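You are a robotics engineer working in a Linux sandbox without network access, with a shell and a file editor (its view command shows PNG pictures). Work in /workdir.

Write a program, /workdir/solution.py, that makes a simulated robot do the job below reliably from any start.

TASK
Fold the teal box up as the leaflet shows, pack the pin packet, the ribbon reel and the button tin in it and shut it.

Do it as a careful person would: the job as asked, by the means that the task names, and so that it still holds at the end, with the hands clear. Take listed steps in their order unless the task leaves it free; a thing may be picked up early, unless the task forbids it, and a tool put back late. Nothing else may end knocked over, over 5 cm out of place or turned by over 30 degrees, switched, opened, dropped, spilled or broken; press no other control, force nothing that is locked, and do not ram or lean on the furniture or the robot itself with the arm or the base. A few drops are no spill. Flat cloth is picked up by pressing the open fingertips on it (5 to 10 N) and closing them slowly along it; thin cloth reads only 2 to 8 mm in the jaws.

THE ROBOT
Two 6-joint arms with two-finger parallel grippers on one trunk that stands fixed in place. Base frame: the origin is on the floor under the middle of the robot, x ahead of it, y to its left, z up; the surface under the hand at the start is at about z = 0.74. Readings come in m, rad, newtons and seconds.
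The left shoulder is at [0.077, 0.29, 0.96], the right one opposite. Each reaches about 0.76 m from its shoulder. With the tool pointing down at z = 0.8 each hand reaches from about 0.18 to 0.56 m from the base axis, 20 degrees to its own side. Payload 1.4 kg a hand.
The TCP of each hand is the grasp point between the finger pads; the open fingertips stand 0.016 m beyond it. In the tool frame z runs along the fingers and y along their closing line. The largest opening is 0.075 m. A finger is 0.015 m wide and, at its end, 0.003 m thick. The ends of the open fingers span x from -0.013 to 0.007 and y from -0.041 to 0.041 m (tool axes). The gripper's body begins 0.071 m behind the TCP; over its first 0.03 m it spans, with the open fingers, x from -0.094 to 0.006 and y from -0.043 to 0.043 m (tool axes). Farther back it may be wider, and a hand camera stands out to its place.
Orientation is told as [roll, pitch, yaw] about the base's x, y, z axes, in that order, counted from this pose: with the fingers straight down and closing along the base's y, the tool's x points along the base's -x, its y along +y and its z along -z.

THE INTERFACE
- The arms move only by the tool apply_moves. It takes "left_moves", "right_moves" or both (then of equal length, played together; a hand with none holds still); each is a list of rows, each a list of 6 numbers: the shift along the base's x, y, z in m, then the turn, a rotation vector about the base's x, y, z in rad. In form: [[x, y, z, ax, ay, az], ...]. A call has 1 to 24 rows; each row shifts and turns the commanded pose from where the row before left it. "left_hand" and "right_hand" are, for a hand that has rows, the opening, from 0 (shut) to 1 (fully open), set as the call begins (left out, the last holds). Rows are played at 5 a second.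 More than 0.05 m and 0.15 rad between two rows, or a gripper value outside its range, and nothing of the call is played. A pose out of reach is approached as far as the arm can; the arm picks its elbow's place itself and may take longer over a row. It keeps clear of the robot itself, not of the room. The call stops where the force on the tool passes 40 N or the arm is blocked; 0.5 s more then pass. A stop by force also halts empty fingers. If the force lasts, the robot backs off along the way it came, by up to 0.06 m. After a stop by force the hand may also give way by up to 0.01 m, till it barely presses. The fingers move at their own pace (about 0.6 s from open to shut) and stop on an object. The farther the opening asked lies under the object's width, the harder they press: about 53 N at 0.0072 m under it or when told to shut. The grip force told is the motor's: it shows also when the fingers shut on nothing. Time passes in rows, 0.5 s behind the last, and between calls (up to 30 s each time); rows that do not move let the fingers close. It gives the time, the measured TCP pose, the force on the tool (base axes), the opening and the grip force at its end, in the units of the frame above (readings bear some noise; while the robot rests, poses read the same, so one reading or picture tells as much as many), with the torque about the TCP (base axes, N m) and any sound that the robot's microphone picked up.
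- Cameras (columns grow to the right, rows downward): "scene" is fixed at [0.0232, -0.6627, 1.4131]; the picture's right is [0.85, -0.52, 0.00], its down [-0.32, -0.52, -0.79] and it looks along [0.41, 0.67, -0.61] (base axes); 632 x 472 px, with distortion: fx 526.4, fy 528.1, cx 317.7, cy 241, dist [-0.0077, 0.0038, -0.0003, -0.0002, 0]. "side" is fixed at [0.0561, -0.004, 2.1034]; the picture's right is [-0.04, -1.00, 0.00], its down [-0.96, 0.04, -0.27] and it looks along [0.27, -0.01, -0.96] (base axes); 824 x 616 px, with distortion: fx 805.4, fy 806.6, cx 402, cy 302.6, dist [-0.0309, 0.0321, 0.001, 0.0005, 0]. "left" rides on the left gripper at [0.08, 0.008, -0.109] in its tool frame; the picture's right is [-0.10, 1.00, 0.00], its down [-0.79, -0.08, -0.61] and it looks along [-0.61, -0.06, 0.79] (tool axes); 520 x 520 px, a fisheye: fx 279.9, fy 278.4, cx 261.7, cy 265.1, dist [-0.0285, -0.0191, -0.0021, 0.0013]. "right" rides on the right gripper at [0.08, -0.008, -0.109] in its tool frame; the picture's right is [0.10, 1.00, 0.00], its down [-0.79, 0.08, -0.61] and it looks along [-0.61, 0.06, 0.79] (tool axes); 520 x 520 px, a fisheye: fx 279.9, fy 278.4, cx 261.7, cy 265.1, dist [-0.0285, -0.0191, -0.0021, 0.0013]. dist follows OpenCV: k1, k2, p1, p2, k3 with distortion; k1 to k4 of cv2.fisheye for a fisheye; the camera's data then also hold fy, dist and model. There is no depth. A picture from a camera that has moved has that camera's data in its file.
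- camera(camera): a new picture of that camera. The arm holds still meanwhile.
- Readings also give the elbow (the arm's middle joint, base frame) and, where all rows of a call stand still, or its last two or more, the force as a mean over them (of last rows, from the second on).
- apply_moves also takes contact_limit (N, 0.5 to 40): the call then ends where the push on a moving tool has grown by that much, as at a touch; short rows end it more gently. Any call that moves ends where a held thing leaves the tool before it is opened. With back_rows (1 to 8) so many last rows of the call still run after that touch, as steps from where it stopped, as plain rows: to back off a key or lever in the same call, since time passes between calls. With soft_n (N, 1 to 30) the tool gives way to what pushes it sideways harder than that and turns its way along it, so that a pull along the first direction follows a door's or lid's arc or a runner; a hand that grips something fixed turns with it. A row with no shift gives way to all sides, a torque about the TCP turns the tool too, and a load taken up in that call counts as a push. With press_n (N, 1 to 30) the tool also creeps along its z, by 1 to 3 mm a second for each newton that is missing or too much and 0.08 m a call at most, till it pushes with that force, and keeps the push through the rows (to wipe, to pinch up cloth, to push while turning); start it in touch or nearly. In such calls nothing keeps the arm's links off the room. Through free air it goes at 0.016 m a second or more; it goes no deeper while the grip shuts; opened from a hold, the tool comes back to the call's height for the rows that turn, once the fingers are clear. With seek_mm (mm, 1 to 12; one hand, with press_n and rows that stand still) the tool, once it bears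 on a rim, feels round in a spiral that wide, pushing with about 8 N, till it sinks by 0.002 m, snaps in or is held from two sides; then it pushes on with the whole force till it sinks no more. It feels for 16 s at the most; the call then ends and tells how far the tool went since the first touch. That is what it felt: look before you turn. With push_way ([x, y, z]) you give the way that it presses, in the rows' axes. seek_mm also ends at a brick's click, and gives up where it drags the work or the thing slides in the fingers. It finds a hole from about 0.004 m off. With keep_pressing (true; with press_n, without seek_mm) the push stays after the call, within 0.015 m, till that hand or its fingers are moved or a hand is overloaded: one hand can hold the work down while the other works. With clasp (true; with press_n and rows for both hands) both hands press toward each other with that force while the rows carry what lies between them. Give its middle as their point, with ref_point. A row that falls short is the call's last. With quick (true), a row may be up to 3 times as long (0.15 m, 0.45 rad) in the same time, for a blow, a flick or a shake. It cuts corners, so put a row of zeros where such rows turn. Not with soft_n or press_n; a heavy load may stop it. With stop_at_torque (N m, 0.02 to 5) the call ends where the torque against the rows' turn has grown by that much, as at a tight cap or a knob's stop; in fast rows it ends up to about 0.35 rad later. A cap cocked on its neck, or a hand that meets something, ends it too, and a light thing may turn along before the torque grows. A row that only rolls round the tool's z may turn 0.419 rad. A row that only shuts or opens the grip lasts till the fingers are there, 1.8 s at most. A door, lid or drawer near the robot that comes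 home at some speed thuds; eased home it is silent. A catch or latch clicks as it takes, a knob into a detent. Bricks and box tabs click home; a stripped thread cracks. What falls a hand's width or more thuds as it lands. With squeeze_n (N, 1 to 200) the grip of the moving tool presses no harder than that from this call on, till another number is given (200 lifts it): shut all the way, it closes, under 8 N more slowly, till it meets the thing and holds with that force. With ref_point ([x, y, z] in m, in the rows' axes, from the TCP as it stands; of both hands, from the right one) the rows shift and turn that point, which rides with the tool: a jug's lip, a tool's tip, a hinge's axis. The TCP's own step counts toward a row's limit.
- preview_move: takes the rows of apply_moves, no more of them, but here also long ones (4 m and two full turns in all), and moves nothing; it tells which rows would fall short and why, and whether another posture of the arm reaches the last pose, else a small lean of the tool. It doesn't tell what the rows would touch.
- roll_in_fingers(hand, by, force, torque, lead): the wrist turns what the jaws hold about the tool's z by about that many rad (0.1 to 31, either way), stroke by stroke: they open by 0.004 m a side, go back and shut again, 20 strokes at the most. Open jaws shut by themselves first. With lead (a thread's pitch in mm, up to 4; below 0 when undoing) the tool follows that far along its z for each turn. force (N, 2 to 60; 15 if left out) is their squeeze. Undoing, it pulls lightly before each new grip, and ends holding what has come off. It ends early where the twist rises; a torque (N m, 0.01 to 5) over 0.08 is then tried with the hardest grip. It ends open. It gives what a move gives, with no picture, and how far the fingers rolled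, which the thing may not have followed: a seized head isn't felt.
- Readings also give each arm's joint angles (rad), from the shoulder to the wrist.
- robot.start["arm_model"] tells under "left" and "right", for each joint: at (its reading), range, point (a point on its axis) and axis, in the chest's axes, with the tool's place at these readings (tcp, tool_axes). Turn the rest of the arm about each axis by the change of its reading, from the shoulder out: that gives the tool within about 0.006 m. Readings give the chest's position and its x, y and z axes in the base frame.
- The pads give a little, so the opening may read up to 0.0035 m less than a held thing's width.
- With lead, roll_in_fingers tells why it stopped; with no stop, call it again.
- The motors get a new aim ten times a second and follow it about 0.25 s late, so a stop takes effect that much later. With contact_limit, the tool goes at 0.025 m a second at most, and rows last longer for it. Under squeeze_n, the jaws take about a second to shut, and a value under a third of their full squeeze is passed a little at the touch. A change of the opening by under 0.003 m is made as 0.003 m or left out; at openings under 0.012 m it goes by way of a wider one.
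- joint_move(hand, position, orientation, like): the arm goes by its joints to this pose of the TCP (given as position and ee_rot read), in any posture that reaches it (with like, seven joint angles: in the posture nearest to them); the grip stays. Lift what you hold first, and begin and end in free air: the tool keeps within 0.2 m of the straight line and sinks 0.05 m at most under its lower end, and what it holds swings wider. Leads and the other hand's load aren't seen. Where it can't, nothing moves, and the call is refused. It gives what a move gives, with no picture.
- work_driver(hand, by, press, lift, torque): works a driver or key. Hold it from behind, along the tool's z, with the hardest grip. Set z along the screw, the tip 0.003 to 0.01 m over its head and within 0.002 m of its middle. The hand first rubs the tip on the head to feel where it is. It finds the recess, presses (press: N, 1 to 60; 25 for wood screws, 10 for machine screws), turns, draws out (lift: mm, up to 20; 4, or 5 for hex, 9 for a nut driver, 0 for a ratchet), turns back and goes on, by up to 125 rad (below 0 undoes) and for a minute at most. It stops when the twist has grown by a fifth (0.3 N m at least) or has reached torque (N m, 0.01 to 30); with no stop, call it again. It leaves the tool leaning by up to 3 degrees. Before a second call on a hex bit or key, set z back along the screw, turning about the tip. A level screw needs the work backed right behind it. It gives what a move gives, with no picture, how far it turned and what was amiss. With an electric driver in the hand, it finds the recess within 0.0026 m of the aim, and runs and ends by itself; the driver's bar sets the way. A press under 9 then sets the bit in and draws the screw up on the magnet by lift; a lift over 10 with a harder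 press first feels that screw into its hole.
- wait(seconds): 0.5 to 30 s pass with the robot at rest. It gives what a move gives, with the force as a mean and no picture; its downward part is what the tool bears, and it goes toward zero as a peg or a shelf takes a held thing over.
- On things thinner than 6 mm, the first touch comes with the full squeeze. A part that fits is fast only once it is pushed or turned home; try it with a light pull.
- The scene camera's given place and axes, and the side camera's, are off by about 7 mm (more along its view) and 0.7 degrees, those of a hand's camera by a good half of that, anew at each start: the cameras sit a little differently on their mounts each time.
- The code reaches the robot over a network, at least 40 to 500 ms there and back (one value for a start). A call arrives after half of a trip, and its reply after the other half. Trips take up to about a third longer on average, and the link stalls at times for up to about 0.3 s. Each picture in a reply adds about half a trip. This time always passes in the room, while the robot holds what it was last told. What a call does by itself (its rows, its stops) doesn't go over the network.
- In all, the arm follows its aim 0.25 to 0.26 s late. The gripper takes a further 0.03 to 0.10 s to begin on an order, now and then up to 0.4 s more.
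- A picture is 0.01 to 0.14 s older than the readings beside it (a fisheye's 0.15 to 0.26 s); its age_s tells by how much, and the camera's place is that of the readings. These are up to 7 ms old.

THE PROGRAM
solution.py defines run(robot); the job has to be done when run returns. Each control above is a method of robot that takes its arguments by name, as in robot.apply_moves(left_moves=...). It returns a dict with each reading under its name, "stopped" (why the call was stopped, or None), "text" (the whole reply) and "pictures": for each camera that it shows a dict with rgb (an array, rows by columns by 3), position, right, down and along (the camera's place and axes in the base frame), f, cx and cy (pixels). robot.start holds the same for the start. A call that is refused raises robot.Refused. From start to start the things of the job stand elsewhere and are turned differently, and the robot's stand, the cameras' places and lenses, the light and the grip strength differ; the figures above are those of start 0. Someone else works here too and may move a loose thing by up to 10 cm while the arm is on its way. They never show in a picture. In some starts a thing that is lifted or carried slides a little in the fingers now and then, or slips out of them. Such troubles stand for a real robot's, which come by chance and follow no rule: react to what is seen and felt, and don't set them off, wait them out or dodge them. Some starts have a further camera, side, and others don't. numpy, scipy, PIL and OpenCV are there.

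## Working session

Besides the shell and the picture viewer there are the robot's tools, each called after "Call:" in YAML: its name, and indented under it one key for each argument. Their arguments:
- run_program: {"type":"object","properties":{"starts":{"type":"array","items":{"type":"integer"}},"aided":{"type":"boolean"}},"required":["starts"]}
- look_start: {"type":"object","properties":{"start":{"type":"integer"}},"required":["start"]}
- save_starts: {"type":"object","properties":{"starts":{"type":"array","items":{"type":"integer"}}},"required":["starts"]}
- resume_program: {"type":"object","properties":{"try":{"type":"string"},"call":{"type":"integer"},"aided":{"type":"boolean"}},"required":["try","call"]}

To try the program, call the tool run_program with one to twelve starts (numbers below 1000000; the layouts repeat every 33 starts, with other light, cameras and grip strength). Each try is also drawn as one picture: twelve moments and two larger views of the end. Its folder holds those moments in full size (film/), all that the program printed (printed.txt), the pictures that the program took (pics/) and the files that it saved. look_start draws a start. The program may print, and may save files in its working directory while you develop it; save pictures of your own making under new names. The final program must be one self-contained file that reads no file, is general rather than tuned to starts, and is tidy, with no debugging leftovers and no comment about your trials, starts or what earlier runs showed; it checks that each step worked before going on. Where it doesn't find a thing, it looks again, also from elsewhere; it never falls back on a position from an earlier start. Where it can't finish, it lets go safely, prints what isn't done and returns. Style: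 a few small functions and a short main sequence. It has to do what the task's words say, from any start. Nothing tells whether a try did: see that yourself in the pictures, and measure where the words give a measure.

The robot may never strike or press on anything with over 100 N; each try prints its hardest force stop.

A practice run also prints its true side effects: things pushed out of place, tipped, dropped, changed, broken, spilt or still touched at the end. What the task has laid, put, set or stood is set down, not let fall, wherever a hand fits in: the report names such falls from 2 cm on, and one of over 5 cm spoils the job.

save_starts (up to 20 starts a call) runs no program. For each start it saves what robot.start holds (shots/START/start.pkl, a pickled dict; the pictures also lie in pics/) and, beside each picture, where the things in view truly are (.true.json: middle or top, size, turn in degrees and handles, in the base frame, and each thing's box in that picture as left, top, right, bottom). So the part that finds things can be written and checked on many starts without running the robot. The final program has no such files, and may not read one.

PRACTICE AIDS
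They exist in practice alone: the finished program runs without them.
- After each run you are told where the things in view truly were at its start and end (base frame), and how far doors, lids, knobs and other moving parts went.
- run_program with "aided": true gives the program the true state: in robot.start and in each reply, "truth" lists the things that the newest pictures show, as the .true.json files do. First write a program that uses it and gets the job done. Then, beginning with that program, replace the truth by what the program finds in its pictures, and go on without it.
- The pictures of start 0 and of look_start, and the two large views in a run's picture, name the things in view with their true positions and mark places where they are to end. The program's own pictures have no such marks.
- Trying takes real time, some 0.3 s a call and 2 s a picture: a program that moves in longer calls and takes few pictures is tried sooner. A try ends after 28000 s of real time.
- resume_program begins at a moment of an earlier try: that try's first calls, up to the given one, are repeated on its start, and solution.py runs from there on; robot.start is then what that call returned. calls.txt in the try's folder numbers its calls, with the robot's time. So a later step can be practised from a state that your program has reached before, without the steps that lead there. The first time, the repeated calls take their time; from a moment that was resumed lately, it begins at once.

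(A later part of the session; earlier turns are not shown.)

```bash
cd /workdir; cat dev/ops.py
```

```text
from lib import *
def up(T,d=80): return pose(d*Z)@T
def lean(toward,deg): return unit(np.r_[toward[:2],0])*np.sin(np.radians(deg))+Z*np.cos(np.radians(deg))
def holder(arm,p,deg=35,az=0):
    d=spin(Z,az)@unit((arm.base-p)*[1,1,0]);return hand_at(p,-lean(d,deg),np.cross(Z,d)*-1,at=(2,0,16))
def scoop_stops(E,sg):
    c=(-5,-37.5*sg,16);F=-E[:3,0]
    def sc(x,z,lam,sig=0,gam=0):
        r=spin(Y,lam)@spin(Z,gam*sg)@spin(X,sig*sg)
        return E@hand_at(np.array([x,0,z]),r@-Z,r@-X*sg,at=c)
    P=lambda T,dn,f:pushing(T,dn*Z+f*F,c)
    return sc,[[sc(5.4,5,4.5,0,14),P(sc(5.4,0,4.5,0,14),-2,0)],[P(sc(0,0,4.5,0,14),-2,6),P(sc(-1.6,18,4.5,0,14),.5,5)],
      [P(sc(-1.6,18,4.5,30,14),.5,5),P(sc(-.6,18,4.5,30,-10),.5,5),P(sc(-.6,18,30,28,-5),.5,4),P(sc(-2.6,17,50,15),.5,3),P(sc(-15.6,14,55),.5,1)]]
def edge_frame(box,n,along):
    H=box.hinge(n);w=OUTLINES[n][:,1].max();p=carry(H,[along,w,0]);p[2]=TABLE
    return pose(p,np.c_[H[:3,1],np.cross(Z,H[:3,1]),Z])
def room(arm,stops): return arm.room(stops)
def grip(box,n,phi,along,d,sg,psi=0):
    P=box.bent({n:phi}).panels()[n];a=np.array([np.sin(np.radians(psi)),np.cos(np.radians(psi)),0])
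    return P@hand_at(np.array([along,d,0]),-a,Z*sg)
def scoop(rig,h,box,n,along):
    arm=rig.arms[h];E=edge_frame(box,n,along)
    sg=max((1,-1),key=lambda s:room(arm,sum(scoop_stops(E,s)[1],[])));sc,st=scoop_stops(E,sg);print('sg',sg,room(arm,sum(st,[])))
    rig.swing(h,sc(6,60,4.5,0,14),gap=75);rig.move(h,sc(6,12,4.5,0,14),speed=8,free=True);rig.settle(h);calib(rig,h,box);rig.settle(h,sc(5.4,5,4.5,0,14))
    for s,v in zip(st,(8,5,14)): rig.move(h,*s,speed=v);tell(rig,' scoop',h,E)
    return sg
def walk(E,s,io=8,F=6.,h=18,deg=55):
    "E: frame on the edge, x outward, where the lower finger ends up"
    def tool(at,x,y,z,gam,lam,io):
        r=spin(Y,-io)@spin(Z,gam*s)@spin(X,lam*s)
        return E@hand_at(np.array([x,y*s,z]),r@-Z,r@Y,at=np.array(at)*[1,s,1])
    A=np.array([6,38.8,16.]);B=np.array([6,-37.5,19.-h]);Bt=np.array([0,-37.5,16.]);inw=-E[:3,0]
    def P(at,x,y,z,gam,lam,io,f,up=0.3): return pushing(tool(at,x,y,z,gam,lam,io),f*inw+up*Z,at*[1,s,1])
    lam=np.degrees(np.arcsin((h-3)/77))
    return dict(hover=lambda z:tool(A,7,74,z,8,-3,io),
      down=[P(A,7,74,0,8,-3,io,0,-2)],push=[P(A,0,74,0,8,-3,io,F,-2)],
      lift=[P(A,-1,74,h,8,lam,io,F)],
      over=[P(A,-1,74,h,0,lam,io,F),P(B,-1,0,h,0,lam,io,F),P(B,-1,0,h,-8,lam,io,F)],
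      roll=[P(B,-1,0,h,-8,34,0,F-1)],
      yaw=[P(B,-1,0,h,g,34+g/9,0,F-2) for g in (15,40,65,90)],
      under=[P(Bt,-18,0,10,90,deg,0,1)])
def boot(robot):
    rig=Rig(Spy(robot));RIGS.append(rig)
    for k in HANDS: rig.arms[k].mount=find_mount(View(robot.start['pictures'][k]),k)[0]
    return rig,Box(truth(robot.start)[0][:3])
def hold2(B,p,toward,deg):
    "open fingers, both tips down, leaning toward (box frame)"
    d=unit(toward);return B@hand_at(np.array(p,float),-lean(d,deg),np.cross(d,Z),at=(6,0,16))
def shut(rig,h,gap=0,**o): rig.play({h:[(rig.arms[h].goal(),rig.arms[h].load)]},{h:gap},**o)
def pivot(box,n,beta): return box.panels()[n]@inverse(box.bent({n:beta}).panels()[n])
def back(T,d): return T@pose([0,0,-d])
PARK={'left':pose([250,200,960],DOWN),'right':pose([250,-400,960],DOWN)}
def easiest(arm,options): return max(options,key=lambda st:room(arm,st))
def carry_box(rig,box,goal,n,along=0,phi=88,mid=None):
    h='right';arm=rig.arms[h];pts=[box.place]+([np.array(mid)] if mid else [])+[np.array(goal,float)]
    way=[Box(p,box.angles) for a,b in zip(pts,pts[1:]) for p in np.linspace(a,b,7)]
    st=easiest(arm,[[grip(b,n,phi,along,20,sg) for b in way] for sg in (1,-1)])
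    rig.swing(h,up(st[0],60),gap=40);rig.move(h,st[0],speed=12);shut(rig,h)
    rig.move(h,*[up(T,3) for T in st],st[-1],speed=25,rest=1);shut(rig,h,35);rig.move(h,up(st[-1],70))
def ear_grip(box,n,eps,sg,side=86):
    P=box.bent({PANELS[n][0]:side,n:eps}).panels()[n];s=-np.sign(P[2,0])
    return P@hand_at(np.array([3*s,42,0]),X*s,Z*sg),P[:3,0]
def fold_ear(rig,box,n,top=150,wait=0):
    h='right';arm=rig.arms[h];a=box.angles[n]
    reach=lambda sg:next((e-5 for e in range(int(a),top+5,5) if arm.solve(ear_grip(box,n,e,sg)[0])[1]<0.05),top)
    sg=max((1,-1),key=reach);b=reach(sg);G=lambda e:ear_grip(box,n,e,sg)
    rig.swing(h,up(G(a)[0],60),gap=30);rig.move(h,G(a)[0],speed=12);shut(rig,h);g=arm.gap
    arc=lambda a,b,m:[pushing(G(e)[0],np.zeros(3),torque=m*G(e)[1]) for e in np.linspace(a,b,9)]
    rig.move(h,*arc(a,b,230),speed=25,rest=2);tell(rig,f'{n} to {b} gap {g:.1f}')
    if wait: rig.robot.wait(seconds=wait)
    rig.move(h,*arc(b,b*0.58,20),speed=25);shut(rig,h,25);rig.move(h,up(arm.goal(),60));tell(rig,' free')
    return tbox(rig,box,{n:b*0.55})
def press_on(rig,box,p,deg,F=12,h='left'):
    L=rig.arms[h];w=carry(box.frame(),[p[0],p[1],3]);d=unit((L.base-w)*[1,1,0]);T=hold2(np.eye(4),w,d,deg)
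    rig.swing(h,up(T,70),gap=75);rig.move(h,T,pushing(T,-F*Z,(6,0,16)),speed=12)
def leave(rig,h='left'):
    L=rig.arms[h];rig.move(h,up(back(L.goal(),30),50));rig.swing(h,PARK[h])
def scoop2(rig,box,n,T,mid=0,cal=True,deg=55):
    h='right';arm=rig.arms[h]
    def opt(s): return walk(edge_frame(box,n,mid+37*s),s,deg=deg)
    s=max((1,-1),key=lambda s:room(arm,sum([v for k,v in opt(s).items() if k!='hover'],[])));w=opt(s)
    rig.swing(h,w['hover'](70),gap=75);rig.move(h,w['hover'](12),free=True,speed=12);rig.settle(h)
    if cal: calib(rig,h,box)
    rig.settle(h,w['hover'](5))
    for k,v in ((('down','push'),7),(('lift','over'),6),(('roll','yaw','under'),14)):
        rig.move(h,*sum([w[j] for j in k],[]),speed=v);tell(rig,' '+k[-1])
    rig.move(h,T(s),gap=12,speed=12);shut(rig,h);tell(rig,f'scooped s{s}',h,box.frame())
    return s
def slim_hold(rig,box,p,deg,F=12,h='left',flip=1):
    L=rig.arms[h];w=carry(box.frame(),[p[0],p[1],3]);d=unit((L.base-w)*[1,1,0]);T=hand_at(w,-lean(d,deg),d*flip)
    rig.swing(h,up(T,80),gap=0);rig.move(h,T,pushing(T,-F*Z),speed=12)

def sweeper(B,y,z,lam,gap,sg,f=(0,0)):
    "tip of the inner finger at y,z of the box; lam leans the wrist to the front"
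    r=spin(X,lam);at=np.array([0,(gap/2+1.3)*sg,16.]);T=B@hand_at(np.array([0,y,z]),r@-Z,r@Y*sg,at=at)
    return pushing(T,B[:3,:3]@np.r_[0,f],at)
def polar(c,r,th): return np.array(c)+r*np.array([-np.cos(np.radians(th)),np.sin(np.radians(th))]),np.array([np.sin(np.radians(th)),np.cos(np.radians(th))])
def resync(rig,h,T):
    arm=rig.arms[h];q=arm.solve(T)[0]-arm.error;C=arm.forward(q)
    if not os.environ.get('DRY'): rig.take_in(rig.robot.joint_move(hand=h,position=(C[:3,3]/1000).tolist(),orientation=Rotation.from_matrix(C[:3,:3]@DOWN).as_euler('xyz').tolist()))
    arm.begin_at(q)
def hold_ear(rig,box,e=100,deg=40,F=8,h='left'):
    L=rig.arms[h];n='left back ear'
    def G(e,side):
        P=box.bent({'left side':side,n:e}).panels()[n];p=carry(P,[0,35,0]);p[2]=TABLE+27+35*np.sin(np.radians(90-side))
        d=unit(-P[:3,1]*[1,1,0]);return hand_at(p,-lean(d,deg),np.cross(d,Z))
    T=G(e,box.angles['left side']);A=pose(G(box.angles[n],box.angles['left side'])[:3,3],T[:3,:3])
    rig.swing(h,up(A,50),gap=75);rig.settle(h);calib(rig,h,box);rig.move(h,up(A,40),A,gap=45,speed=12);shut(rig,h)
    rig.move(h,pushing(G(e,91),-F*Z),speed=8,rest=2)
def roller(B,p,lam,f,x=45,gap=65,roll=28,yaw=-10,s=-1):
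    "lower finger's corner at p=(y,z); camera outward; lam leans outward"
    R=spin(X,lam)@spin(Z,yaw*s)@spin(Y,-roll*s)@np.c_[-Y,-X,-Z]
    F=np.r_[0,f];at=np.array([6. if f[0]<0 else -5.,s*(gap/2+1.35),16])
    return pushing(B@pose(np.r_[x,p]-R@at,R),B[:3,:3]@F,at)
def roll_path(B,a):
    c0=(-76.6,1.35);c1=(-76.6,44.5)
    def S(c,r,th,lam,F): p,nv=polar(c,r,th);return roller(B,p-1.35*nv,lam,F*nv if np.isscalar(F) else F)
    return [[S(c0,78,a-22,40,0)]+[S(c0,78,t,40-(t-a)/4,2.5) for t in np.linspace(a,90,4)],
        [S(c1,37,112,25,(6.5,-2)),S(c1,37,125,15,(6,-3))],[S(c1,37,137,8,(5,-4)),S(c1,36,150,0,(3,-5))],[S(c1,36,165,0,(1,-6)),roller(B,(-44,48),0,(0,-7))],
        [roller(B,(-47,36),-4,(-3,-7))],[roller(B,(-52,28),-4,(-7,-6))],[roller(B,(-68.5,24),-4,(-12,-2))],[roller(B,(-68.5,14),-4,(-12,-8))],[roller(B,(-68.5,10),-4,(-12,-14))]]
def clamp_pose(E,sg,d,g,alpha,z=2.7,dn=0,lift=0,psi=0):
    "E on the edge; the pin's tip d inside the edge; alpha rolls the outer finger up"
    R=spin(X,psi)@spin(Y,-alpha)@np.c_[np.cross(X*sg,-Z),X*sg,-Z];at=np.array([0,-sg*(g/2+1.35),16])
    T=E@pose(np.array([-d,0,z])-R@at,R)
    return pushing(T,-dn*Z,at,torque=-E[:3,1]*lift*g)
def clamp_lift(rig,h,box,n,along=0,top=35,sq=12,dn=12,hook=None):
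    arm=rig.arms[h];E=edge_frame(box,n,along);w=OUTLINES[n][:,1].max()
    sg=max((1,-1),key=lambda s:room(arm,[clamp_pose(E,s,71,75,a) for a in (0,top)]+[clamp_pose(E,s,71,75,0,60)]))
    C=lambda *a,**k:clamp_pose(E,sg,*a,**k)
    rig.swing(h,C(71,75,-3,60)[0],gap=75);rig.move(h,C(71,75,-3,15),free=True,speed=12);rig.settle(h);calib(rig,h,box);rig.settle(h,C(71,75,-3,8)[0])
    rig.move(h,C(71,75,-3),C(71,75,-3,dn=dn),speed=8,rest=1);tell(rig,' down',h,E)
    rig.move(h,C(71,70,-3,dn=dn),gap=0,squeeze_n=sq,rest=4);tell(rig,' shut',h,E);print('   grip',rig.reply.get(h+'_grasp_force'))
    g=70
    for a in (6,14,24,top):
        rig.move(h,C(71,g,a,dn=dn,lift=5.5),speed=10,rest=1);g=max(arm.gap,50);tell(rig,f' roll{a}',h,E)
    rig.move(h,C(71,g,top*.55,dn=3),speed=20);rig.move(h,C(71,g,top*.55,5),gap=75,squeeze_n=200);rig.move(h,C(71,75,10,60));tell(rig,' free',h,E)
def clamp(H,sg,d,g,alpha,z=0,dn=0,outer=0,psi=0):
    "H: hinge frame; the pin's pad d inside the crease, z over the card; outer: N that the outer tip presses down"
    R=spin(Y,psi)@spin(X,alpha)@np.c_[np.cross(Y*sg,-Z),Y*sg,-Z];at=np.array([0,-sg*(g/2+1.35),16])
    T=H@pose(np.array([0,-d-1.35,z+1.35])-R@at,R)
    return pushing(T,-dn*Z,at,torque=-H[:3,0]*outer*g*np.cos(np.radians(alpha)))
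def stuck(w,d,s,phi):
    "roll and gap of a hand whose outer pad sticks to the panel's edge s above its tip"
    c,n=np.cos(np.radians(phi)),np.sin(np.radians(phi))
    def at(r): return np.array([d+r*c+1.35*n,r*n-1.35*c-1.35])
    K=at(w);a=np.degrees(np.arctan2(K[1],K[0])-np.arcsin(min(1,s/np.linalg.norm(K))))
    if phi<90+a: return a,np.sqrt(K@K-s*s)
    Q=at(w-s);return np.degrees(np.arctan2(Q[1],Q[0])),np.linalg.norm(Q)
def level(rig,h,H,sg,C):
    arm=rig.arms[h]
    for _ in range(3):
        rig.move(h,C(75,-2,dn=17,outer=8.5),speed=14,rest=1)
        m=inverse(H)@arm.where();c=carry(m,TIP);off=-2.06-np.degrees(np.arcsin(m[2,1]*sg))
        if not os.environ.get('DRY'): arm.error=arm.solve(H@pose(-c[2]*Z)@about(c,spin(X,off))@m)[0]-arm.joints
        print(f'   level dz {-c[2]:.1f} roll {off:.1f} f {arm.force[2]:.0f}')
        if abs(off)<1.5 and abs(c[2])<3: break
def fold2(rig,h,box,n,along=0,top=33,sq=14,dn=18,end=175,hold=0,sp=22,strokes=5):
    arm=rig.arms[h];w=OUTLINES[n][:,1].max()
    H=box.hinge(n)@pose(along*X)
    sg=max((1,-1),key=lambda s:room(arm,[clamp(H,s,75-w,75,a) for a in (0,top)]+[clamp(H,s,71-w,75,0,60)]))
    margin=8
    for k in range(strokes):
        phi=box.angles[n];H=box.hinge(n)@pose(along*X);edge=w*np.cos(np.radians(phi));d=75-margin-edge;s=max(0,w*np.sin(np.radians(phi))-1)
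        C=lambda *a,**k:clamp(H,sg,d,*a,**k);say=lambda t:tell(rig,t,h,H)
        if k==0: rig.swing(h,C(75,-2,60)[0],gap=75);rig.move(h,C(75,-2,30),free=True,speed=12);rig.settle(h);calib(rig,h,box)
        rig.settle(h,C(75,-2,8)[0],within=2);rig.move(h,C(75,-2),speed=10)
        level(rig,h,H,sg,C)
        rig.move(h,C(75-margin,-2,dn=dn,outer=2.5),gap=0,squeeze_n=7,rest=4);g0=arm.gap
        if not os.environ.get('DRY'): H=H@pose((g0-75+margin)*Y*0);dd=g0-edge
        else: dd=d
        way=[(p,)+stuck(w,dd,s,p) for p in np.arange(phi+10,125,12)];way=[x for x in way if x[1]<top and x[0]<100+x[1]]
        rig.move(h,*[C(g,a,dn=dn,outer=-6*np.cos(np.radians(p))) for p,a,g in way],C(way[-1][2]-2,top,dn=dn),speed=sp,gap=0,squeeze_n=sq);say(f' stroke{k} {g0:.0f} {phi:.0f}>{way[-1][0]:.0f}')
        g=arm.gap;through=way[-1][0]>100 and g<45
        if through:
            r=dd*np.sin(np.radians(top))+1
            way=[stuck(r,dd,0,p) for p in np.linspace(90+top,end,4)[1:]]
            rig.move(h,*[C(g,a,dn=dn+4,outer=13) for a,g in way],speed=12,rest=2);say(' press');g=arm.gap
            if hold: rig.robot.wait(seconds=hold)
        rig.move(h,C(g,top,dn=10),speed=25)
        rig.move(h,C(75,top*.7,dn=8),C(75,0,dn=5),C(75,0,60 if through else 10),gap=75,squeeze_n=200,speed=25);look(rig,h);say(' free')
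        box=tbox(rig,box,{n:(phi+19)});margin=4
        if through: break
    return box
def wall_grip(box,n,along,sg,depth=22):
    if n=='front': return box.frame()@hand_at(np.array([along,-73.2,depth]),-Z,Y*sg)
    return grip(box,n,88,along,depth,sg)
def carry_to(rig,box,goal,walls=('front','left side','right side'),middle=110):
    h='right';arm=rig.arms[h];goal=np.array(goal,float)
    off=lambda yaw:np.r_[(spin(Z,yaw)@Y*middle)[:2],0]
    for _ in range(4):
        if np.abs(box.place-goal).max()<12: break
        way=[Box(p-off(p[2]),box.angles) for p in np.linspace(box.place+off(box.place[2]),goal+off(goal[2]),21)]
        def stops(n,al,sg):
            out=[]
            for b in way:
                T=wall_grip(b,n,al,sg)
                if min(arm.solve(T)[1],arm.solve(up(T,60))[1])<0.08 or np.linalg.norm((T[:3,3]-arm.base)[:2])<230: break
                out.append(T)
            return out
        n,al,sg=max(((n,al,sg) for n in walls for al in (0,-25,25) for sg in (1,-1)),key=lambda o:len(stops(*o)));st=stops(n,al,sg);print('carry',n,al,sg,len(st))
        rig.swing(h,up(st[0],60),gap=45);rig.move(h,st[0],speed=12);shut(rig,h)
        rig.move(h,*[up(T,3) for T in st],st[-1],speed=25,rest=1);shut(rig,h,45);rig.move(h,up(st[-1],60));tell(rig,'carried')
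        box=tbox(rig,box,place=way[len(st)-1].place)
        k=round((way[len(st)-1].place[2]-box.place[2])/360);box.place[2]+=360*k
    return box
def rim_hold(B,x,y=-64,z=33,deg=44,F=(0,0,0)):
    return pushing(hold2(B,[x,y,z],-Y,deg),B[:3,:3]@F,(6,0,16))
def wing_grip(box,n,b,sg,lam,r=90):
    P=box.bent({'back':b,'lid':0,n:90}).panels();p=carry(P[n],[0,14,0])+P['lid'][:3,1]*(r-71.5);B=box.frame()[:3,:3]
    return hand_at(p,B@spin(X,lam)@-Z,B@X*sg)
def lid_push(box,b,l,r,lam,sg,F=0,drag=0,x=0):
    P=box.bent({'back':b,'lid':l}).panels()['lid'];B=box.frame()[:3,:3]@spin(Y,22)@spin(X,-lam)
    return pushing(hand_at(carry(P,[x,r,-2.7]),B@-Z,B@Y*sg),F*P[:3,2]+drag*P[:3,1])
def fold3(rig,h,box,n,along=0,top=31,sq=14,dn=18,end=175,hold=0,sp=22,strokes=6,least=0):
    arm=rig.arms[h];w=OUTLINES[n][:,1].max();DRY=os.environ.get('DRY')
    H=box.hinge(n)@pose(along*X)
    sg=max((1,-1),key=lambda s:room(arm,[clamp(H,s,75-w,75,a) for a in (0,top)]+[clamp(H,s,71-w,75,0,60)]))
    for k in range(strokes):
        phi=box.angles[n];H=box.hinge(n)@pose(along*X);edge=w*np.cos(np.radians(phi));margin=7;d=75-margin-edge;s=max(0,w*np.sin(np.radians(phi))-1)
        C=lambda *a,**k:clamp(H,sg,d,*a,**k);say=lambda t:tell(rig,t,h,H)
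        if k==0: rig.swing(h,C(75,-2,60)[0],gap=75);rig.move(h,C(75,-2,30),free=True,speed=12);rig.settle(h);calib(rig,h,box)
        rig.settle(h,C(75,-2,8)[0],within=2);rig.move(h,C(75,-2),speed=10)
        level(rig,h,H,sg,C)
        rig.move(h,C(75,-2,dn=13,outer=3));rig.move(h,C(75-margin,-2,dn=13,outer=3),gap=0,squeeze_n=7,rest=3);g0=68 if DRY else arm.gap;dd=g0-edge
        if phi<15: rig.move(h,C(g0,-2,dn=dn+1,outer=2.5));shut(rig,h,squeeze_n=sq,rest=2);say(f' tight {g0:.1f}')
        way=[(p,)+stuck(w,dd,s,p) for p in np.arange(phi+10,125,12)];way=[x for x in way if x[1]<top and x[0]<100+x[1]]
        rig.move(h,*[C(g,a,dn=dn,outer=-6*np.cos(np.radians(p))) for p,a,g in way],C(way[-1][2]-2,top,dn=dn),speed=sp,gap=least,squeeze_n=sq,rest=1);say(f' stroke{k} {g0:.0f} {phi:.0f}>{way[-1][0]:.0f}')
        g=arm.gap;through=way[-1][0]>100 and g<dd/np.cos(np.radians(top))-3;a=top
        if through and least: rig.robot.wait(seconds=hold)
        elif through:
            r=dd*np.sin(np.radians(top))+1
            way=[stuck(r,dd,0,p) for p in np.linspace(90+top,end,4)[1:]]
            rig.move(h,*[C(g,a,dn=dn+4,outer=13) for a,g in way],speed=12,rest=2);say(' press');g=arm.gap
            if hold: rig.robot.wait(seconds=hold)
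            rig.move(h,C(g,top,dn=14),speed=25)
        rig.move(h,C(g+(75-g)*.3,top*.9,dn=15),C(75,top*.6,dn=15),C(75,5,dn=15),gap=75,squeeze_n=200,speed=25)
        pin=carry(inverse(H)@arm.where(),[0,-sg*38.85,16]);H=H@pose([pin[0],pin[1]+d+1.35,0]);say(f' open {pin}')
        rig.move(h,C(75,5),C(75,0,60 if through else 10),speed=20);look(rig,h);say(' free')
        box=tbox(rig,box,{n:(phi+19)})
        if through: break
    return box

def corner(box,b,l,roll,g,sg,psi=0,r=100,F=2.5,axial=0,off=0):
    "rear finger's tip on the lid at r; roll: front finger lower than the lid's plane"
    P=box.bent({'back':b,'lid':l}).panels()['lid'];R=spin(X,roll)@spin(Y,-psi);at=np.array([0,-sg*g/2,16])
    T=P@hand_at(np.array([0,r,-1.35-off]),R@Z,R@Y*sg,at=at)
    return pushing(T,F*P[:3,2]-axial*P[:3,1],at)

def outer_edge(box,n):
    P=box.panels();p=carry(P['inner'],[0,39.9,0]) if n=='rim' else carry(P['inner'],[0,0,-1.35]) if n=='front' else carry(P[n],[0,OUTLINES[n][:,1].max(),0])
    _,y,z=carry(inverse(box.hinge(n)),p);return np.hypot(y,z),np.degrees(np.arctan2(z,y))
def fold4(rig,h,box,n,along=0,top=31,sq=18,dn=27,end=175,hold=0,strokes=8,least=None,enough=999,dmax=50):
    arm=rig.arms[h];w=outer_edge(box,n)[0];DRY=os.environ.get('DRY')
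    H=box.hinge(n)@pose(along*X)
    sg=max((1,-1),key=lambda s:room(arm,[clamp(H,s,75-w,75,a) for a in (0,top)]+[clamp(H,s,71-w,75,0,60)]))
    if n in('rim','front'): along=-sg*16
    for k in range(strokes):
        w,phi=outer_edge(box,n);H=box.hinge(n)@pose(along*X);edge=w*np.cos(np.radians(phi));d=min(dmax,73.6-edge);s=max(0,w*np.sin(np.radians(phi))-1)
        C=lambda *a,out=0,**k:clamp(H,sg,d-out,*a,**k);say=lambda t:tell(rig,t,h,H)
        if k==0: rig.swing(h,C(75,-2,80,out=8)[0],gap=75);rig.move(h,C(75,-2,60,out=8),free=True,speed=12);rig.settle(h);calib(rig,h,box)
        rig.move(h,C(75,-2,8,out=8),C(75,-2,out=8),speed=12)
        if phi<5 or k==0: level(rig,h,H,sg,lambda *a,**k:C(*a,out=8,**k))
        rig.move(h,C(75,-5,4,dn=2,outer=2,out=8),C(75,-5,4,dn=2,outer=2,out=-10),C(75,-2,dn=dn+1,outer=2.5 if phi<12 else 11,out=-6),speed=12)
        shut(rig,h,squeeze_n=sq,rest=2);g0=74 if DRY else arm.gap;dd=g0-edge
        pin=carry(inverse(H)@arm.where(),[0,-sg*(g0/2+1.35),16]);say(f' tight {pin[1]+d+1.35:.1f}')
        if not DRY: H=H@pose([0,pin[1]+d+1.35,0])
        way=[(p,)+stuck(w,dd,s,p) for p in np.arange(phi+1,least or 125,1)];way=[x for x in way if x[1]<top and x[0]<100+x[1]]
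        cost=np.cumsum([0]+[max(abs(b[1]-a[1])/4,abs(b[2]-a[2])/2.2) for a,b in zip(way,way[1:])]);way=[way[min(i,len(way)-1)] for i in np.searchsorted(cost,np.arange(0,cost[-1]+1))]
        lg=0 if least is None else way[-1][2]-1
        rig.play({h:[C(g,a,dn=dn,outer=-6*np.cos(np.radians(p))*min(1,(p-phi)/25)) for p,a,g in way]},{h:lg},rest=1,squeeze_n=sq);say(f' stroke{k} {g0:.0f} {phi:.0f}>{way[-1][0]:.0f} g{way[-1][2]:.0f} rows {len(way)}')
        g=arm.gap;a=way[-1][1];through=way[-1][0]>100 and g<dd/np.cos(np.radians(top))-3 and least is None
        if through:
            r=dd*np.sin(np.radians(top))+1
            way=[stuck(r,dd,0,p) for p in np.linspace(90+top,end,4)[1:]]
            rig.move(h,*[C(g,a,dn=dn,outer=15) for a,g in way],speed=12,rest=2);say(' press');g=arm.gap
            if hold: rig.robot.wait(seconds=hold)
            rig.move(h,C(g,top,dn=14),speed=25);a=top
        rig.move(h,C(g+(75-g)*.3,a*.9,dn=12),C(75,a*.6,dn=10),C(75,5,dn=6,out=3),gap=75,squeeze_n=200,speed=25)
        rig.move(h,C(75,5,out=3),C(75,0,70 if through else 10,out=5),speed=20);look(rig,'side');say(' free')
        box=tbox(rig,box,{n:(phi+19)})
        if through or box.angles[n]>enough: break
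    rig.move(h,C(75,0,75))
    return box
def astride(B,y,z,lam,g,sg,f=(0,0),x=0,m=0):
    "outer finger's tip at y,z; lam leans the wrist outward"
    r=spin(X,lam);at=np.array([0,-sg*g/2,16.]);T=B@hand_at(np.array([x,y,z]),r@-Z,r@Y*sg,at=at)
    return pushing(T,B[:3,:3]@np.r_[0,f],at,torque=B[:3,0]*m)
```

```bash
cd /workdir; for f in runs/028_start26/solution.py runs/054_start26/solution.py old/close_ok.py runs/066_start26/solution.py runs/064_start26/solution.py runs/062_start26/solution.py old/wings045.py old/click040.py; do echo "=== $f"; cat $f; done; cat dev/dry.py dev/show.sh dev/sheet.py dev/clash.py
```

```text
=== runs/028_start26/solution.py
import sys;sys.path.insert(0,'/workdir/dev')
from ops import *
def run(robot):
    rig,k=again(robot,25,'pinch')
    box=k['box'];h='right';arm=rig.arms[h];L=rig.arms['left'];B=box.frame();n='right side';ax=-B[:3,1]
    G=lambda b,phi,f=0:pushing(pivot(box,'left side',b)@grip(box,n,phi,37,22,1),-f*B[:3,:3]@spin(Y,-b)@X)
    def seg(*w):
        w=np.array(w,float);return [G(*p) for a,b in zip(w,w[1:]) for p in np.linspace(a,b,5)[1:]]
    rig.move('left',pushing(hold2(B,[-94,0,3],-X,38),-15*Z+5*B[:3,0],(6,0,16)));rig.move('left',pushing(hold2(B,[-94,0,3],-X,38),-15*Z,(6,0,16)));tell(rig,'L','left',B)
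    rig.move(h,*seg((3,33,0),(30,20,3),(80,12,5)),speed=22,rest=1);tell(rig,'top',h,B)
    rig.move(h,*seg((80,12,5),(42,20,1)),speed=22,rest=1)
    leave(rig)
    rig.move(h,*seg((42,20,1),(0,50,0)),speed=22,rest=1);tell(rig,'flat',h,B)
    arc=lambda a,b,m:[pushing(G(0,p)[0],-4*Z,torque=m*ax) for p in np.linspace(a,b,7)]
    rig.move(h,*arc(50,138,300),speed=22,rest=1);tell(rig,'over',h,B)
    rig.robot.wait(seconds=30)
    rig.move(h,*arc(136,84,30),speed=22,rest=1)
    shut(rig,h,30);rig.move(h,back(arm.goal(),70));tell(rig,'free');box=tbox(rig,box,{'right side':80,'left side':38});mark(rig,'right',box=box)
    n='left side';B=box.frame();ax=B[:3,1];sg=-1
    P=lambda phi,d=25:grip(box,n,phi,-40,d,sg)
    a=box.angles[n];a0=next(p for p in range(int(a),95,2) if arm.solve(P(p))[1]>0.1 and arm.solve(up(P(p),50))[1]>0.05);print('a0',a0)
    T=pose(carry(P(a,24),TIP)-carry(P(a0),TIP))@P(a0)
    rig.swing(h,up(T,50),gap=50);rig.move(h,T,speed=12);shut(rig,h);tell(rig,'shut',h,B)
    arc=lambda a,b,m:[pushing(P(p),-4*Z,torque=m*ax) for p in np.linspace(a,b,7)]
    rig.move(h,*arc(a0,138,300),speed=22,rest=1);tell(rig,'over',h,B)
    rig.robot.wait(seconds=30)
    rig.move(h,*arc(136,84,30),speed=22,rest=1);shut(rig,h,30);rig.move(h,back(arm.goal(),70));tell(rig,'free');box=tbox(rig,box,{n:82});mark(rig,'sides',box=box)
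    goal=(372,-350,-16)
    carry_box(rig,box,goal,'right side',-30);tell(rig,'carried');box=tbox(rig,box,place=goal)
    press_on(rig,box,(-10,278),46);tell(rig,'held');box=tbox(rig,box);mark(rig,'held',box=box)
    for n,w in (('right front ear',0),('left front ear',15),('right back ear',0),('left back ear',0)): box=fold_ear(rig,box,n,wait=w)
    mark(rig,'ears',box=box)
=== runs/054_start26/solution.py
import sys;sys.path.insert(0,'/workdir/dev')
from ops import *
def run(robot):
    rig,k=again(robot,51,'held')
    box=k['box'];h='right';arm=rig.arms[h];L=rig.arms['left'];B=box.frame()
    T=hold2(B,[0,-10,3],-Y,45);rig.move('left',up(L.goal(),60),up(T,60));rig.settle('left');calib(rig,'left',box);rig.move('left',T,pushing(T,-11*Z,(6,0,16)),speed=12);tell(rig,'held','left',B)
    n='left wing';W=lambda b,sg:wing_grip(box,n,b,sg,-8+b*.4,r=80);sg=-1
    rig.swing(h,up(W(0,sg),70),gap=75);rig.settle(h);calib(rig,h,box);rig.move(h,W(0,sg),speed=12,gap=40);shut(rig,h,squeeze_n=12,rest=4)
    def P(b,f):
        Q=box.bent({'back':b}).panels()['lid'];return pushing(W(b,sg),f*Q[:3,2]-f*Q[:3,1])
    for a,b in((0,30),(30,55)): rig.move(h,*[P(x,3) for x in np.linspace(a,b,4)[1:]],speed=15);tell(rig,f'b{b}',h,B)
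    rig.robot.wait(seconds=5)
    rig.move(h,*[P(x,0) for x in np.linspace(55,30,4)],speed=20);shut(rig,h,35,squeeze_n=200);rig.move(h,back(arm.goal(),60));look(rig,'side');tell(rig,'raised',h,B)
    box=tbox(rig,box,{'back':24});mark(rig,'raised',box=box);B=box.frame();sg=1
    b0,l0=box.angles['back'],box.angles['lid']
    K=lambda b,l,roll,g=75,**k:corner(box,b,l,roll,g,sg,**k)
    st=[K(b0,l0,104,psi=24,F=0,off=20,r=115),K(45,4,85,psi=20,F=1.5,r=108),K(65,5,68,psi=22,F=1.5,r=104),K(90,5,42,psi=22,F=2,axial=1.5),K(91,13,25,psi=20,axial=1.5)]
    A=K(b0,l0,125,psi=24,off=18,r=180)[0];rig.swing(h,up(A,100),gap=75);rig.move(h,A,back(st[0][0],50),free=True);rig.settle(h);calib(rig,h,box);rig.move(h,st[0],speed=12);tell(rig,'astride',h,B)
    for T in st[1:]: rig.move(h,T,speed=10);look(rig,'side');tell(rig,'push',h,B)
    mark(rig,'half',box=box,sg=sg)
    rig.move(h,K(91,13,25,58,psi=20,F=3),gap=0,squeeze_n=4,rest=4);g=58 if os.environ.get('DRY') else arm.gap;look(rig,'side');tell(rig,'touch',h,B)
    rig.move(h,K(91,13,25,g-10,psi=20,F=4.5),gap=g-13,squeeze_n=16,rest=3);g=48 if os.environ.get('DRY') else arm.gap;look(rig,'side');tell(rig,'pinched',h,B)
    rig.move(h,K(90,13,25,g,psi=20,F=4,axial=6))
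    rig.move('left',L.goal(),up(back(L.goal(),70),10));rig.swing('left',PARK['left']);look(rig,'side');tell(rig,'alone',h,B)
    for l in (30,45,65,74,81):
        rig.move(h,K(89,l,25,g,psi=18*(80-l)/55,F=4.5,axial=4*(80-l)/55),speed=10);look(rig,'side');tell(rig,f'l{l}',h,B)
    rig.move(h,K(89,81,15,75,F=4),K(89,83,5,75,F=5),gap=75,squeeze_n=200);look(rig,'side');tell(rig,'opened',h,B)
    rig.move(h,K(90,90,-3,75,F=8),K(90,90,-3,75,F=14),speed=8,rest=3);look(rig,'side');tell(rig,'home',h,B)
    rig.move(h,K(90,90,-3,75,F=0),up(K(90,90,-3,75,F=0)[0],110));look(rig,h);tell(rig,'end');rig.robot.wait(seconds=15);look(rig,'side');tell(rig,'later')
=== old/close_ok.py
import sys;sys.path.insert(0,'/workdir/dev')
from ops import *
def run(robot):
    rig,k=again(robot,55,'pinched')
    box=k['box'].bent({'back':91});sg=k['sg'];h='right';arm=rig.arms[h];L=rig.arms['left'];B=box.frame()
    K=lambda b,l,roll,g=75,**k:corner(box,b,l,roll,g,sg,**k)
    def say(t):
        look(rig,'side');tell(rig,t,h,B);b=tbox(rig,box);m=inverse(b.panels()['lid'])@arm.where()
        print('      A',carry(m,[0,-sg*arm.gap/2,16]),'B',carry(m,[0,sg*arm.gap/2,16]),'roll',round(np.degrees(np.arcsin(m[2,1]*sg))),rig.reply.get('right_grasp_force'))
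    O=dict(off=9,r=92)
    rig.move(h,K(91,15,36,41,psi=20,F=3,axial=9,**O),speed=8);say('rolled')
    rig.move(h,K(91,15,36,39,psi=20,F=4.5,axial=9,**O),gap=36,rest=1,squeeze_n=200);say('g36');g=39
    rig.move(h,K(91,15,36,g,psi=20,F=4.5,axial=4,**O));say('less')
    rig.move('left',L.goal(),up(back(L.goal(),70),10));rig.swing('left',PARK['left']);say('alone')
    for l in (40,65,74,82):
        rig.move(h,K(90,l,36,g,psi=20*(82-l)/69,F=4.5,axial=4*(82-l)/69,**O),speed=14);say(f'l{l}')
    mark(rig,'low',box=box,sg=sg)
    rig.move(h,K(90,82,30,47,F=5,**O),gap=47);say('o47')
    rig.move(h,K(90,84,14,57,F=6,**O),gap=57);say('o57')
    rig.move(h,K(90,87,0,60,F=7,**O),gap=60);say('o60')
    rig.move(h,K(90,90,-6,60,F=8,**O),K(90,90,-6,60,F=18,**O),speed=8,rest=3);say('home');mark(rig,'home',box=box,sg=sg)
    rig.move(h,K(90,90,-6,60,F=0,**O),up(K(90,90,-6,60,F=0,**O)[0],140));say('end');rig.robot.wait(seconds=15);say('later')
=== runs/066_start26/solution.py
import sys;sys.path.insert(0,'/workdir/dev')
from ops import *
def run(robot):
    rig,k=again(robot,64,'front')
    box=k['box'];h='right';arm=rig.arms[h];L=rig.arms['left'];B=box.frame();f0=box.angles['front']
    p=carry(inverse(B)@box.panels()['inner'],[0,28,-1.35]);print(p)
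    def way(sg):
        def A(y,z,lam,g,**k): d=spin(X,lam)@Y*g;return astride(B,y-d[1],z-d[2],lam,g,sg,**k)
        return [A(p[1]-9,p[2]+3,26,46),A(-88,55,26,46,f=(2,-1)),A(-64,43,17,46,f=(3,-4),m=-120),A(-54,38,12,34,f=(4,-4),m=-120),A(-46,33,7,34,f=(5,-5),m=-170),A(-43,27,3,34,f=(5,-6),m=-200),
            A(-53,21,2,24,f=(3,-7),m=-150),A(-67,17,0,10,f=(2,-8))]
    sg=max((1,-1),key=lambda s:room(arm,way(s)));st=way(sg);print('sg',sg,room(arm,st))
    def say(t):
        look(rig,'side');tell(rig,t,h,B);b=tbox(rig,box);m=inverse(b.frame())@arm.where();print('      A',carry(m,[0,-sg*arm.gap/2,16]),'B',carry(m,[0,sg*arm.gap/2,16]),'rim',b.angles['rim'])
    rig.move(h,up(st[0][0],50),up(st[0][0],25),free=True);rig.settle(h);calib(rig,h,box);rig.move(h,st[0],gap=46,speed=12);say('astride')
    for i in range(1,6): rig.move(h,st[i],speed=10,gap=46 if i<3 else 34);say(f'w{i}')
    mark(rig,'up',box=box,sg=sg)
    rig.move(h,st[6],gap=24,speed=8);say('g24');mark(rig,'g24',box=box,sg=sg)
    rig.move(h,st[7],gap=0,squeeze_n=18,speed=4,rest=4);say('shut');mark(rig,'shut',box=box,sg=sg)
    rig.move(h,astride(B,-88,15,3,30,sg),gap=30,squeeze_n=200,rest=3);say('open')
    rig.move(h,astride(B,-100,15,3,75,sg),gap=75);rig.move(h,up(arm.goal(),80));say('free');mark(rig,'rolled',box=tbox(rig,box))
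=== runs/064_start26/solution.py
import sys;sys.path.insert(0,'/workdir/dev')
from ops import *
def run(robot):
    rig,k=again(robot,62,'rim')
    box=k['box'];h='right';arm=rig.arms[h];L=rig.arms['left'];B=box.frame();print(box.place,fmt(box.angles),carry(inverse(B)@L.where(),TIP))
    box=fold4(rig,h,box,'front',least=88,enough=28,strokes=3);mark(rig,'front',box=box)
    B=box.frame();f0=box.angles['front']
    def W(f,lam,s=20,off=0):
        p=carry(inverse(B)@box.bent({'front':f}).panels()['inner'],[0,0,-1.35])+spin(X,lam)@[0,-off,-s];return p[1],p[2],lam
    def way(sg):
        A=lambda *a,**k:astride(B,*a,sg,**k)
        return [A(*W(f0,12,off=8),58),A(*W(55,12),58,f=(3,0)),A(*W(75,12,22),58,f=(5.5,-1)),A(-77,25,12,58,f=(7,-1)),
            A(-78,24,28,42,f=(6,-4)),A(-78,21,18,32,f=(3,-7),m=-200),A(-78,18,6,20,f=(0,-7),m=-100),A(-78,16,2,10,f=(0,-8))]
    sg=max((1,-1),key=lambda s:room(arm,way(s)));st=way(sg);print('sg',sg,room(arm,st))
    def say(t):
        look(rig,'side');tell(rig,t,h,B);m=inverse(tbox(rig,box).frame())@arm.where();print('      A',carry(m,[0,-sg*arm.gap/2,16]),'B',carry(m,[0,sg*arm.gap/2,16]))
    rig.move(h,back(st[0][0],65),free=True);rig.settle(h);calib(rig,h,box);rig.move(h,st[0],gap=58,speed=12);say('astride')
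    rig.move(h,*st[1:4],speed=10);say('up');mark(rig,'up',box=box,sg=sg)
    for T,g in zip(st[4:7],(42,32,20)): rig.move(h,T,gap=g,speed=8);say(f'g{g}');mark(rig,f'g{g}',box=box,sg=sg)
    rig.move(h,st[7],gap=0,squeeze_n=18,speed=4,rest=4);say('shut');mark(rig,'shut',box=box,sg=sg)
    rig.move(h,astride(B,-88,15,3,30,sg),gap=30,squeeze_n=200,rest=3);say('open')
    rig.move(h,astride(B,-100,15,3,75,sg),gap=75);rig.move(h,up(arm.goal(),80));say('free');mark(rig,'rolled',box=tbox(rig,box))
=== runs/062_start26/solution.py
import sys;sys.path.insert(0,'/workdir/dev')
from ops import *
def run(robot):
    rig,k=again(robot,29,'held')
    box=k['box'];h='right';arm=rig.arms[h];L=rig.arms['left'];B=box.frame();print(box.place,fmt(box.angles),carry(inverse(B)@L.where(),TIP))
    box=fold4(rig,h,box,'rim',dmax=46);mark(rig,'rim',box=box)
    if box.angles['rim']<40: return
    box=fold4(rig,h,box,'front',least=88,enough=42,strokes=4);mark(rig,'front',box=box)
    if box.angles['front']<30: return
    B=box.frame();f0=box.angles['front']
    def W(f,r,off=0): p=carry(inverse(B)@box.bent({'front':f}).panels()['front'],[0,r,-1.35-off]);return p[1],p[2]
    def way(sg):
        A=lambda *a,**k:astride(B,*a,sg,**k)
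        return [A(*W(f0,32,8),48,44),A(*W(70,30),42,44,f=(4,-1)),A(*W(91,30),30,44,f=(7,-2)),A(-78,25,18,34,f=(3,-7),m=-200),A(-78,19,8,30,f=(0,-7),m=-150),A(-78,15,3,10,f=(0,-6))]
    sg=max((1,-1),key=lambda s:room(arm,way(s)));st=way(sg);print('sg',sg,room(arm,st))
    def say(t):
        look(rig,'side');tell(rig,t,h,B);m=inverse(tbox(rig,box).frame())@arm.where();print('      A',carry(m,[0,-sg*arm.gap/2,16]),'B',carry(m,[0,sg*arm.gap/2,16]))
    rig.swing(h,up(back(st[0][0],50),30),gap=75);rig.move(h,back(st[0][0],35),free=True);rig.settle(h);calib(rig,h,box);rig.move(h,st[0],gap=44,speed=10);say('astride')
    rig.move(h,st[1],st[2],speed=10);say('up');mark(rig,'up',box=box,sg=sg)
    rig.move(h,st[3],gap=34,speed=8);say('roof');rig.move(h,st[4],gap=30,speed=8);say('down');mark(rig,'down',box=box,sg=sg)
    rig.move(h,st[5],gap=0,squeeze_n=15,speed=4,rest=4);say('shut')
    rig.move(h,astride(B,-88,15,3,30,sg),gap=30,squeeze_n=200,rest=3);say('open')
    rig.move(h,astride(B,-100,15,3,75,sg),gap=75);rig.move(h,up(arm.goal(),80));say('free');mark(rig,'rolled',box=tbox(rig,box))
=== old/wings045.py
import sys;sys.path.insert(0,'/workdir/dev')
from ops import *
def run(robot):
    rig,k=again(robot,40,'rolled')
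    box=k['box'];h='right';arm=rig.arms[h];L=rig.arms['left']
    box=box.bent({n:90 for n in HINGES if 'side' in n or 'ear' in n or n in('front','rim','inner')})
    leave(rig)
    box=carry_to(rig,box,(410,-160,-190));mark(rig,'C',box=box)
    box=fold2(rig,h,box,'left wing',along=10,hold=10);mark(rig,'lw',box=box)
    box=fold2(rig,h,box,'right wing',along=-10,hold=0)
    box=fold2(rig,h,box,'flap',hold=10);look(rig,h);mark(rig,'wings',box=box)
=== old/click040.py
import sys;sys.path.insert(0,'/workdir/dev')
from ops import *
def run(robot):
    rig,k=again(robot,38,'rolled')
    box=k['box'];h='right';arm=rig.arms[h];L=rig.arms['left'];B=box.frame();print(box.place,fmt(box.angles))
    rig.move(h,up(pose(-60*B[:3,1])@arm.goal(),20))
    rig.move('left',L.goal());shut(rig,'left',50);rig.move('left',up(L.goal(),70));press_on(rig,box,(-15,215),46);tell(rig,'held','left',B)
    box=tbox(rig,box);B=box.frame();mark(rig,'held',box=box)
    def Rr(*a): return roller(B,*a,x=-20,s=1)
    w=[[Rr((-92,78),15,(.1,0)),Rr((-80,66),15,(1,-1)),Rr((-60,60),5,(2,-4)),Rr((-44,50),0,(0,-4))],[Rr((-47,38),-4,(-2,-4)),Rr((-52,30),-4,(-5,-3))],
       [Rr((-68.5,26),-4,(-10,0))],[Rr((-68.5,19),-4,(-10,-3))],[Rr((-68.5,13),-4,(-10,-8))],[Rr((-68.5,10),-4,(-10,-14))]]
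    rig.swing(h,up(w[0][0][0],30),gap=65)
    for i,st in enumerate(w):
        rig.move(h,*st,speed=10,rest=1);B2=tbox(rig,box).frame();tell(rig,f'sweep{i}',h,B2);print('   P',carry(inverse(B2)@arm.where(),[0,33.8,16]),'Q',carry(inverse(B2)@arm.where(),[0,-33.8,16]))
        if i in(1,2): mark(rig,f'sw{i}',box=box)
    look(rig,h);mark(rig,'down',box=box)
    rig.move(h,Rr((-55,24),-4,(-.1,0)),Rr((-30,30),-4,(-.1,0)),Rr((-30,70),-4,(-.1,0)));tell(rig,'free',h,B);look(rig,h);mark(rig,'rolled',box=tbox(rig,box))
"dry run of solution.py with a robot that just follows: python3 dev/dry.py [start]"
import sys,os,runpy;sys.path.insert(0,'/workdir/dev')
os.environ['DRY']='1'
from lib import *
import lib
class Fake:
    Refused=RuntimeError
    def __init__(s,n):
        s.start=start(n);s.start['truth']=json.load(open(glob.glob(f'/workdir/shots/{n}/**/*side.true.json',recursive=True)[0]));s.t=0;s.rig=None
    def reply(s):
        out={'t':s.t,'stopped':None,'text':'','truth':[]}
        for h,a in lib.RIGS[-1].arms.items():
            T=a.forward(a.aim);out[h+'_position']=T[:3,3]/1000;out[h+'_ee_rot']=Rotation.from_matrix(T[:3,:3]@DOWN).as_euler('xyz')
            out[h+'_finger_gap']=0.0027;out[h+'_wrist_force']=out[h+'_torque']=np.zeros(3)
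        return out
    def apply_moves(s,**k):
        s.t+=0.2*len(k.get('left_moves') or k['right_moves'])+1;return s.reply()
    def camera(s,camera): return {**s.reply(),'pictures':{camera:None}}
    def wait(s,seconds): s.t+=seconds;return s.reply()
row=Arm.row;low=[9,999,999]
def spyrow(a,T,load):
    q=a.solve(T)[0];r=a.room([T]);o=[b for b in lib.RIGS[-1].arms.values() if b is not a][0];B=a.balls(q)
    new=[r,clearance(B,o.balls(o.aim)),(B[:10,2]-B[:10,3]).min()-TABLE];low[:]=np.minimum(low,new)
    if r<-0.02: print('   JOINTS',a.name,(100*q).round(),r)
    return row(a,T,load)
Arm.row=spyrow
def dtell(rig,tag,*a): print(f'{tag}: t{rig.reply["t"]:.0f} room {low[0]:.2f} arms {low[1]:.0f} table {low[2]:.0f}');low[:]=[9,999,999]
lib.tell=dtell;lib.calib=lambda rig,h,box,hinges={}:box;lib.mark=lambda *a,**k:None;lib.look=lambda *a,**k:None
os.chdir('/tmp');runpy.run_path('/workdir/solution.py')['run'](Fake(int(sys.argv[1]) if len(sys.argv)>1 else 26))
#!/bin/bash
# show.sh RUN [start]: the short form of a run's printed.txt
cut -c1-${W:-175} /workdir/runs/$1_start${2:-*}/printed.txt | grep -av "${G:-level\|open \[}" | sed 's/ 74[12]\. *0\.\]/]/; s/  */ /g'
import sys
from PIL import Image, ImageDraw
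def sheet(files,out,cols,w,labels=None):
    ims=[Image.open(f).convert('RGB') for f in files]
    h=max(int(w*i.height/i.width) for i in ims)
    rows=(len(ims)+cols-1)//cols
    S=Image.new('RGB',(cols*w,rows*h))
    for k,i in enumerate(ims):
        j=i.resize((w,int(w*i.height/i.width)),Image.LANCZOS)
        ImageDraw.Draw(j).text((3,3),labels[k] if labels else files[k].split('/')[-1],fill=(255,0,0))
        S.paste(j,((k%cols)*w,(k//cols)*h))
    S.save(out)
if __name__=='__main__':
    sheet(sys.argv[4:],sys.argv[1],int(sys.argv[2]),int(sys.argv[3]))
from ops import *
def cloud(g):
    P={}
    for s,n in((1,'f+'),(-1,'f-')):
        pts=[]
        for z in np.arange(16,-60,-3.):
            xm=np.interp(-z,[-16,-14,0,25,60],[-5,-6.5,-18.7,-34.8,-58]);t=np.interp(-z,[-16,10,15,50,60],[2.7,7.2,8.9,23.3,23.3])
            for x in np.linspace(xm,6,3+int((6-xm)/3)):
                tt=t*np.interp(x,[xm,-7,6],[min(1,3/t),1,1]) if xm<-7 else t
                for y in np.linspace(0,tt,2+int(tt/3)): pts.append((x,s*(g/2+y),z))
        P[n]=np.array(pts)
    P['body']=np.array([(x,y,z) for x in np.arange(-94,7,5.) for y in np.arange(-43,44,8.6) for z in(-71,-85,-101)])
    u=unit(np.random.RandomState(0).randn(300,3));P['cam']=np.r_[u*25+(80,-8,-118),u*18+(35,0,-118)]
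    return P
def slab(name,frame,pts):
    q=carry(inverse(frame),pts);hull=cv2.convexHull(OUTLINES[name].astype(np.float32))[:,0].astype(float)
    a=unit(np.roll(hull,-1,0)-hull);out=np.c_[a[:,1],-a[:,0]];d=(q[:,:2]@out.T-(hull*out).sum(1)).max(-1);z=np.abs(q[:,2])-1.35
    return np.where((d<0)&(z<0),np.maximum(d,z),np.hypot(np.maximum(d,0),np.maximum(z,0)))
def clash(box,T,g,lim=10):
    T=T[0] if isinstance(T,tuple) else T;F=box.panels();out=[]
    for k,p in cloud(g).items():
        w=carry(T,p)
        for n,f in F.items():
            d=slab(n,f,w).min()
            if d<lim: out.append(f'{k}/{SH.get(n,n)} {d:.0f}')
        if w[:,2].min()-TABLE<lim: out.append(f'{k}/table {w[:,2].min()-TABLE:.0f}')
    return ', '.join(out)
UP={'front':90,'rim':78,'inner':101,'left side':89,'right side':89,'left front ear':90,'right front ear':90,'left back ear':80,'right back ear':80,'left wing':90,'right wing':90,'flap':72,'back':0,'lid':0}
```

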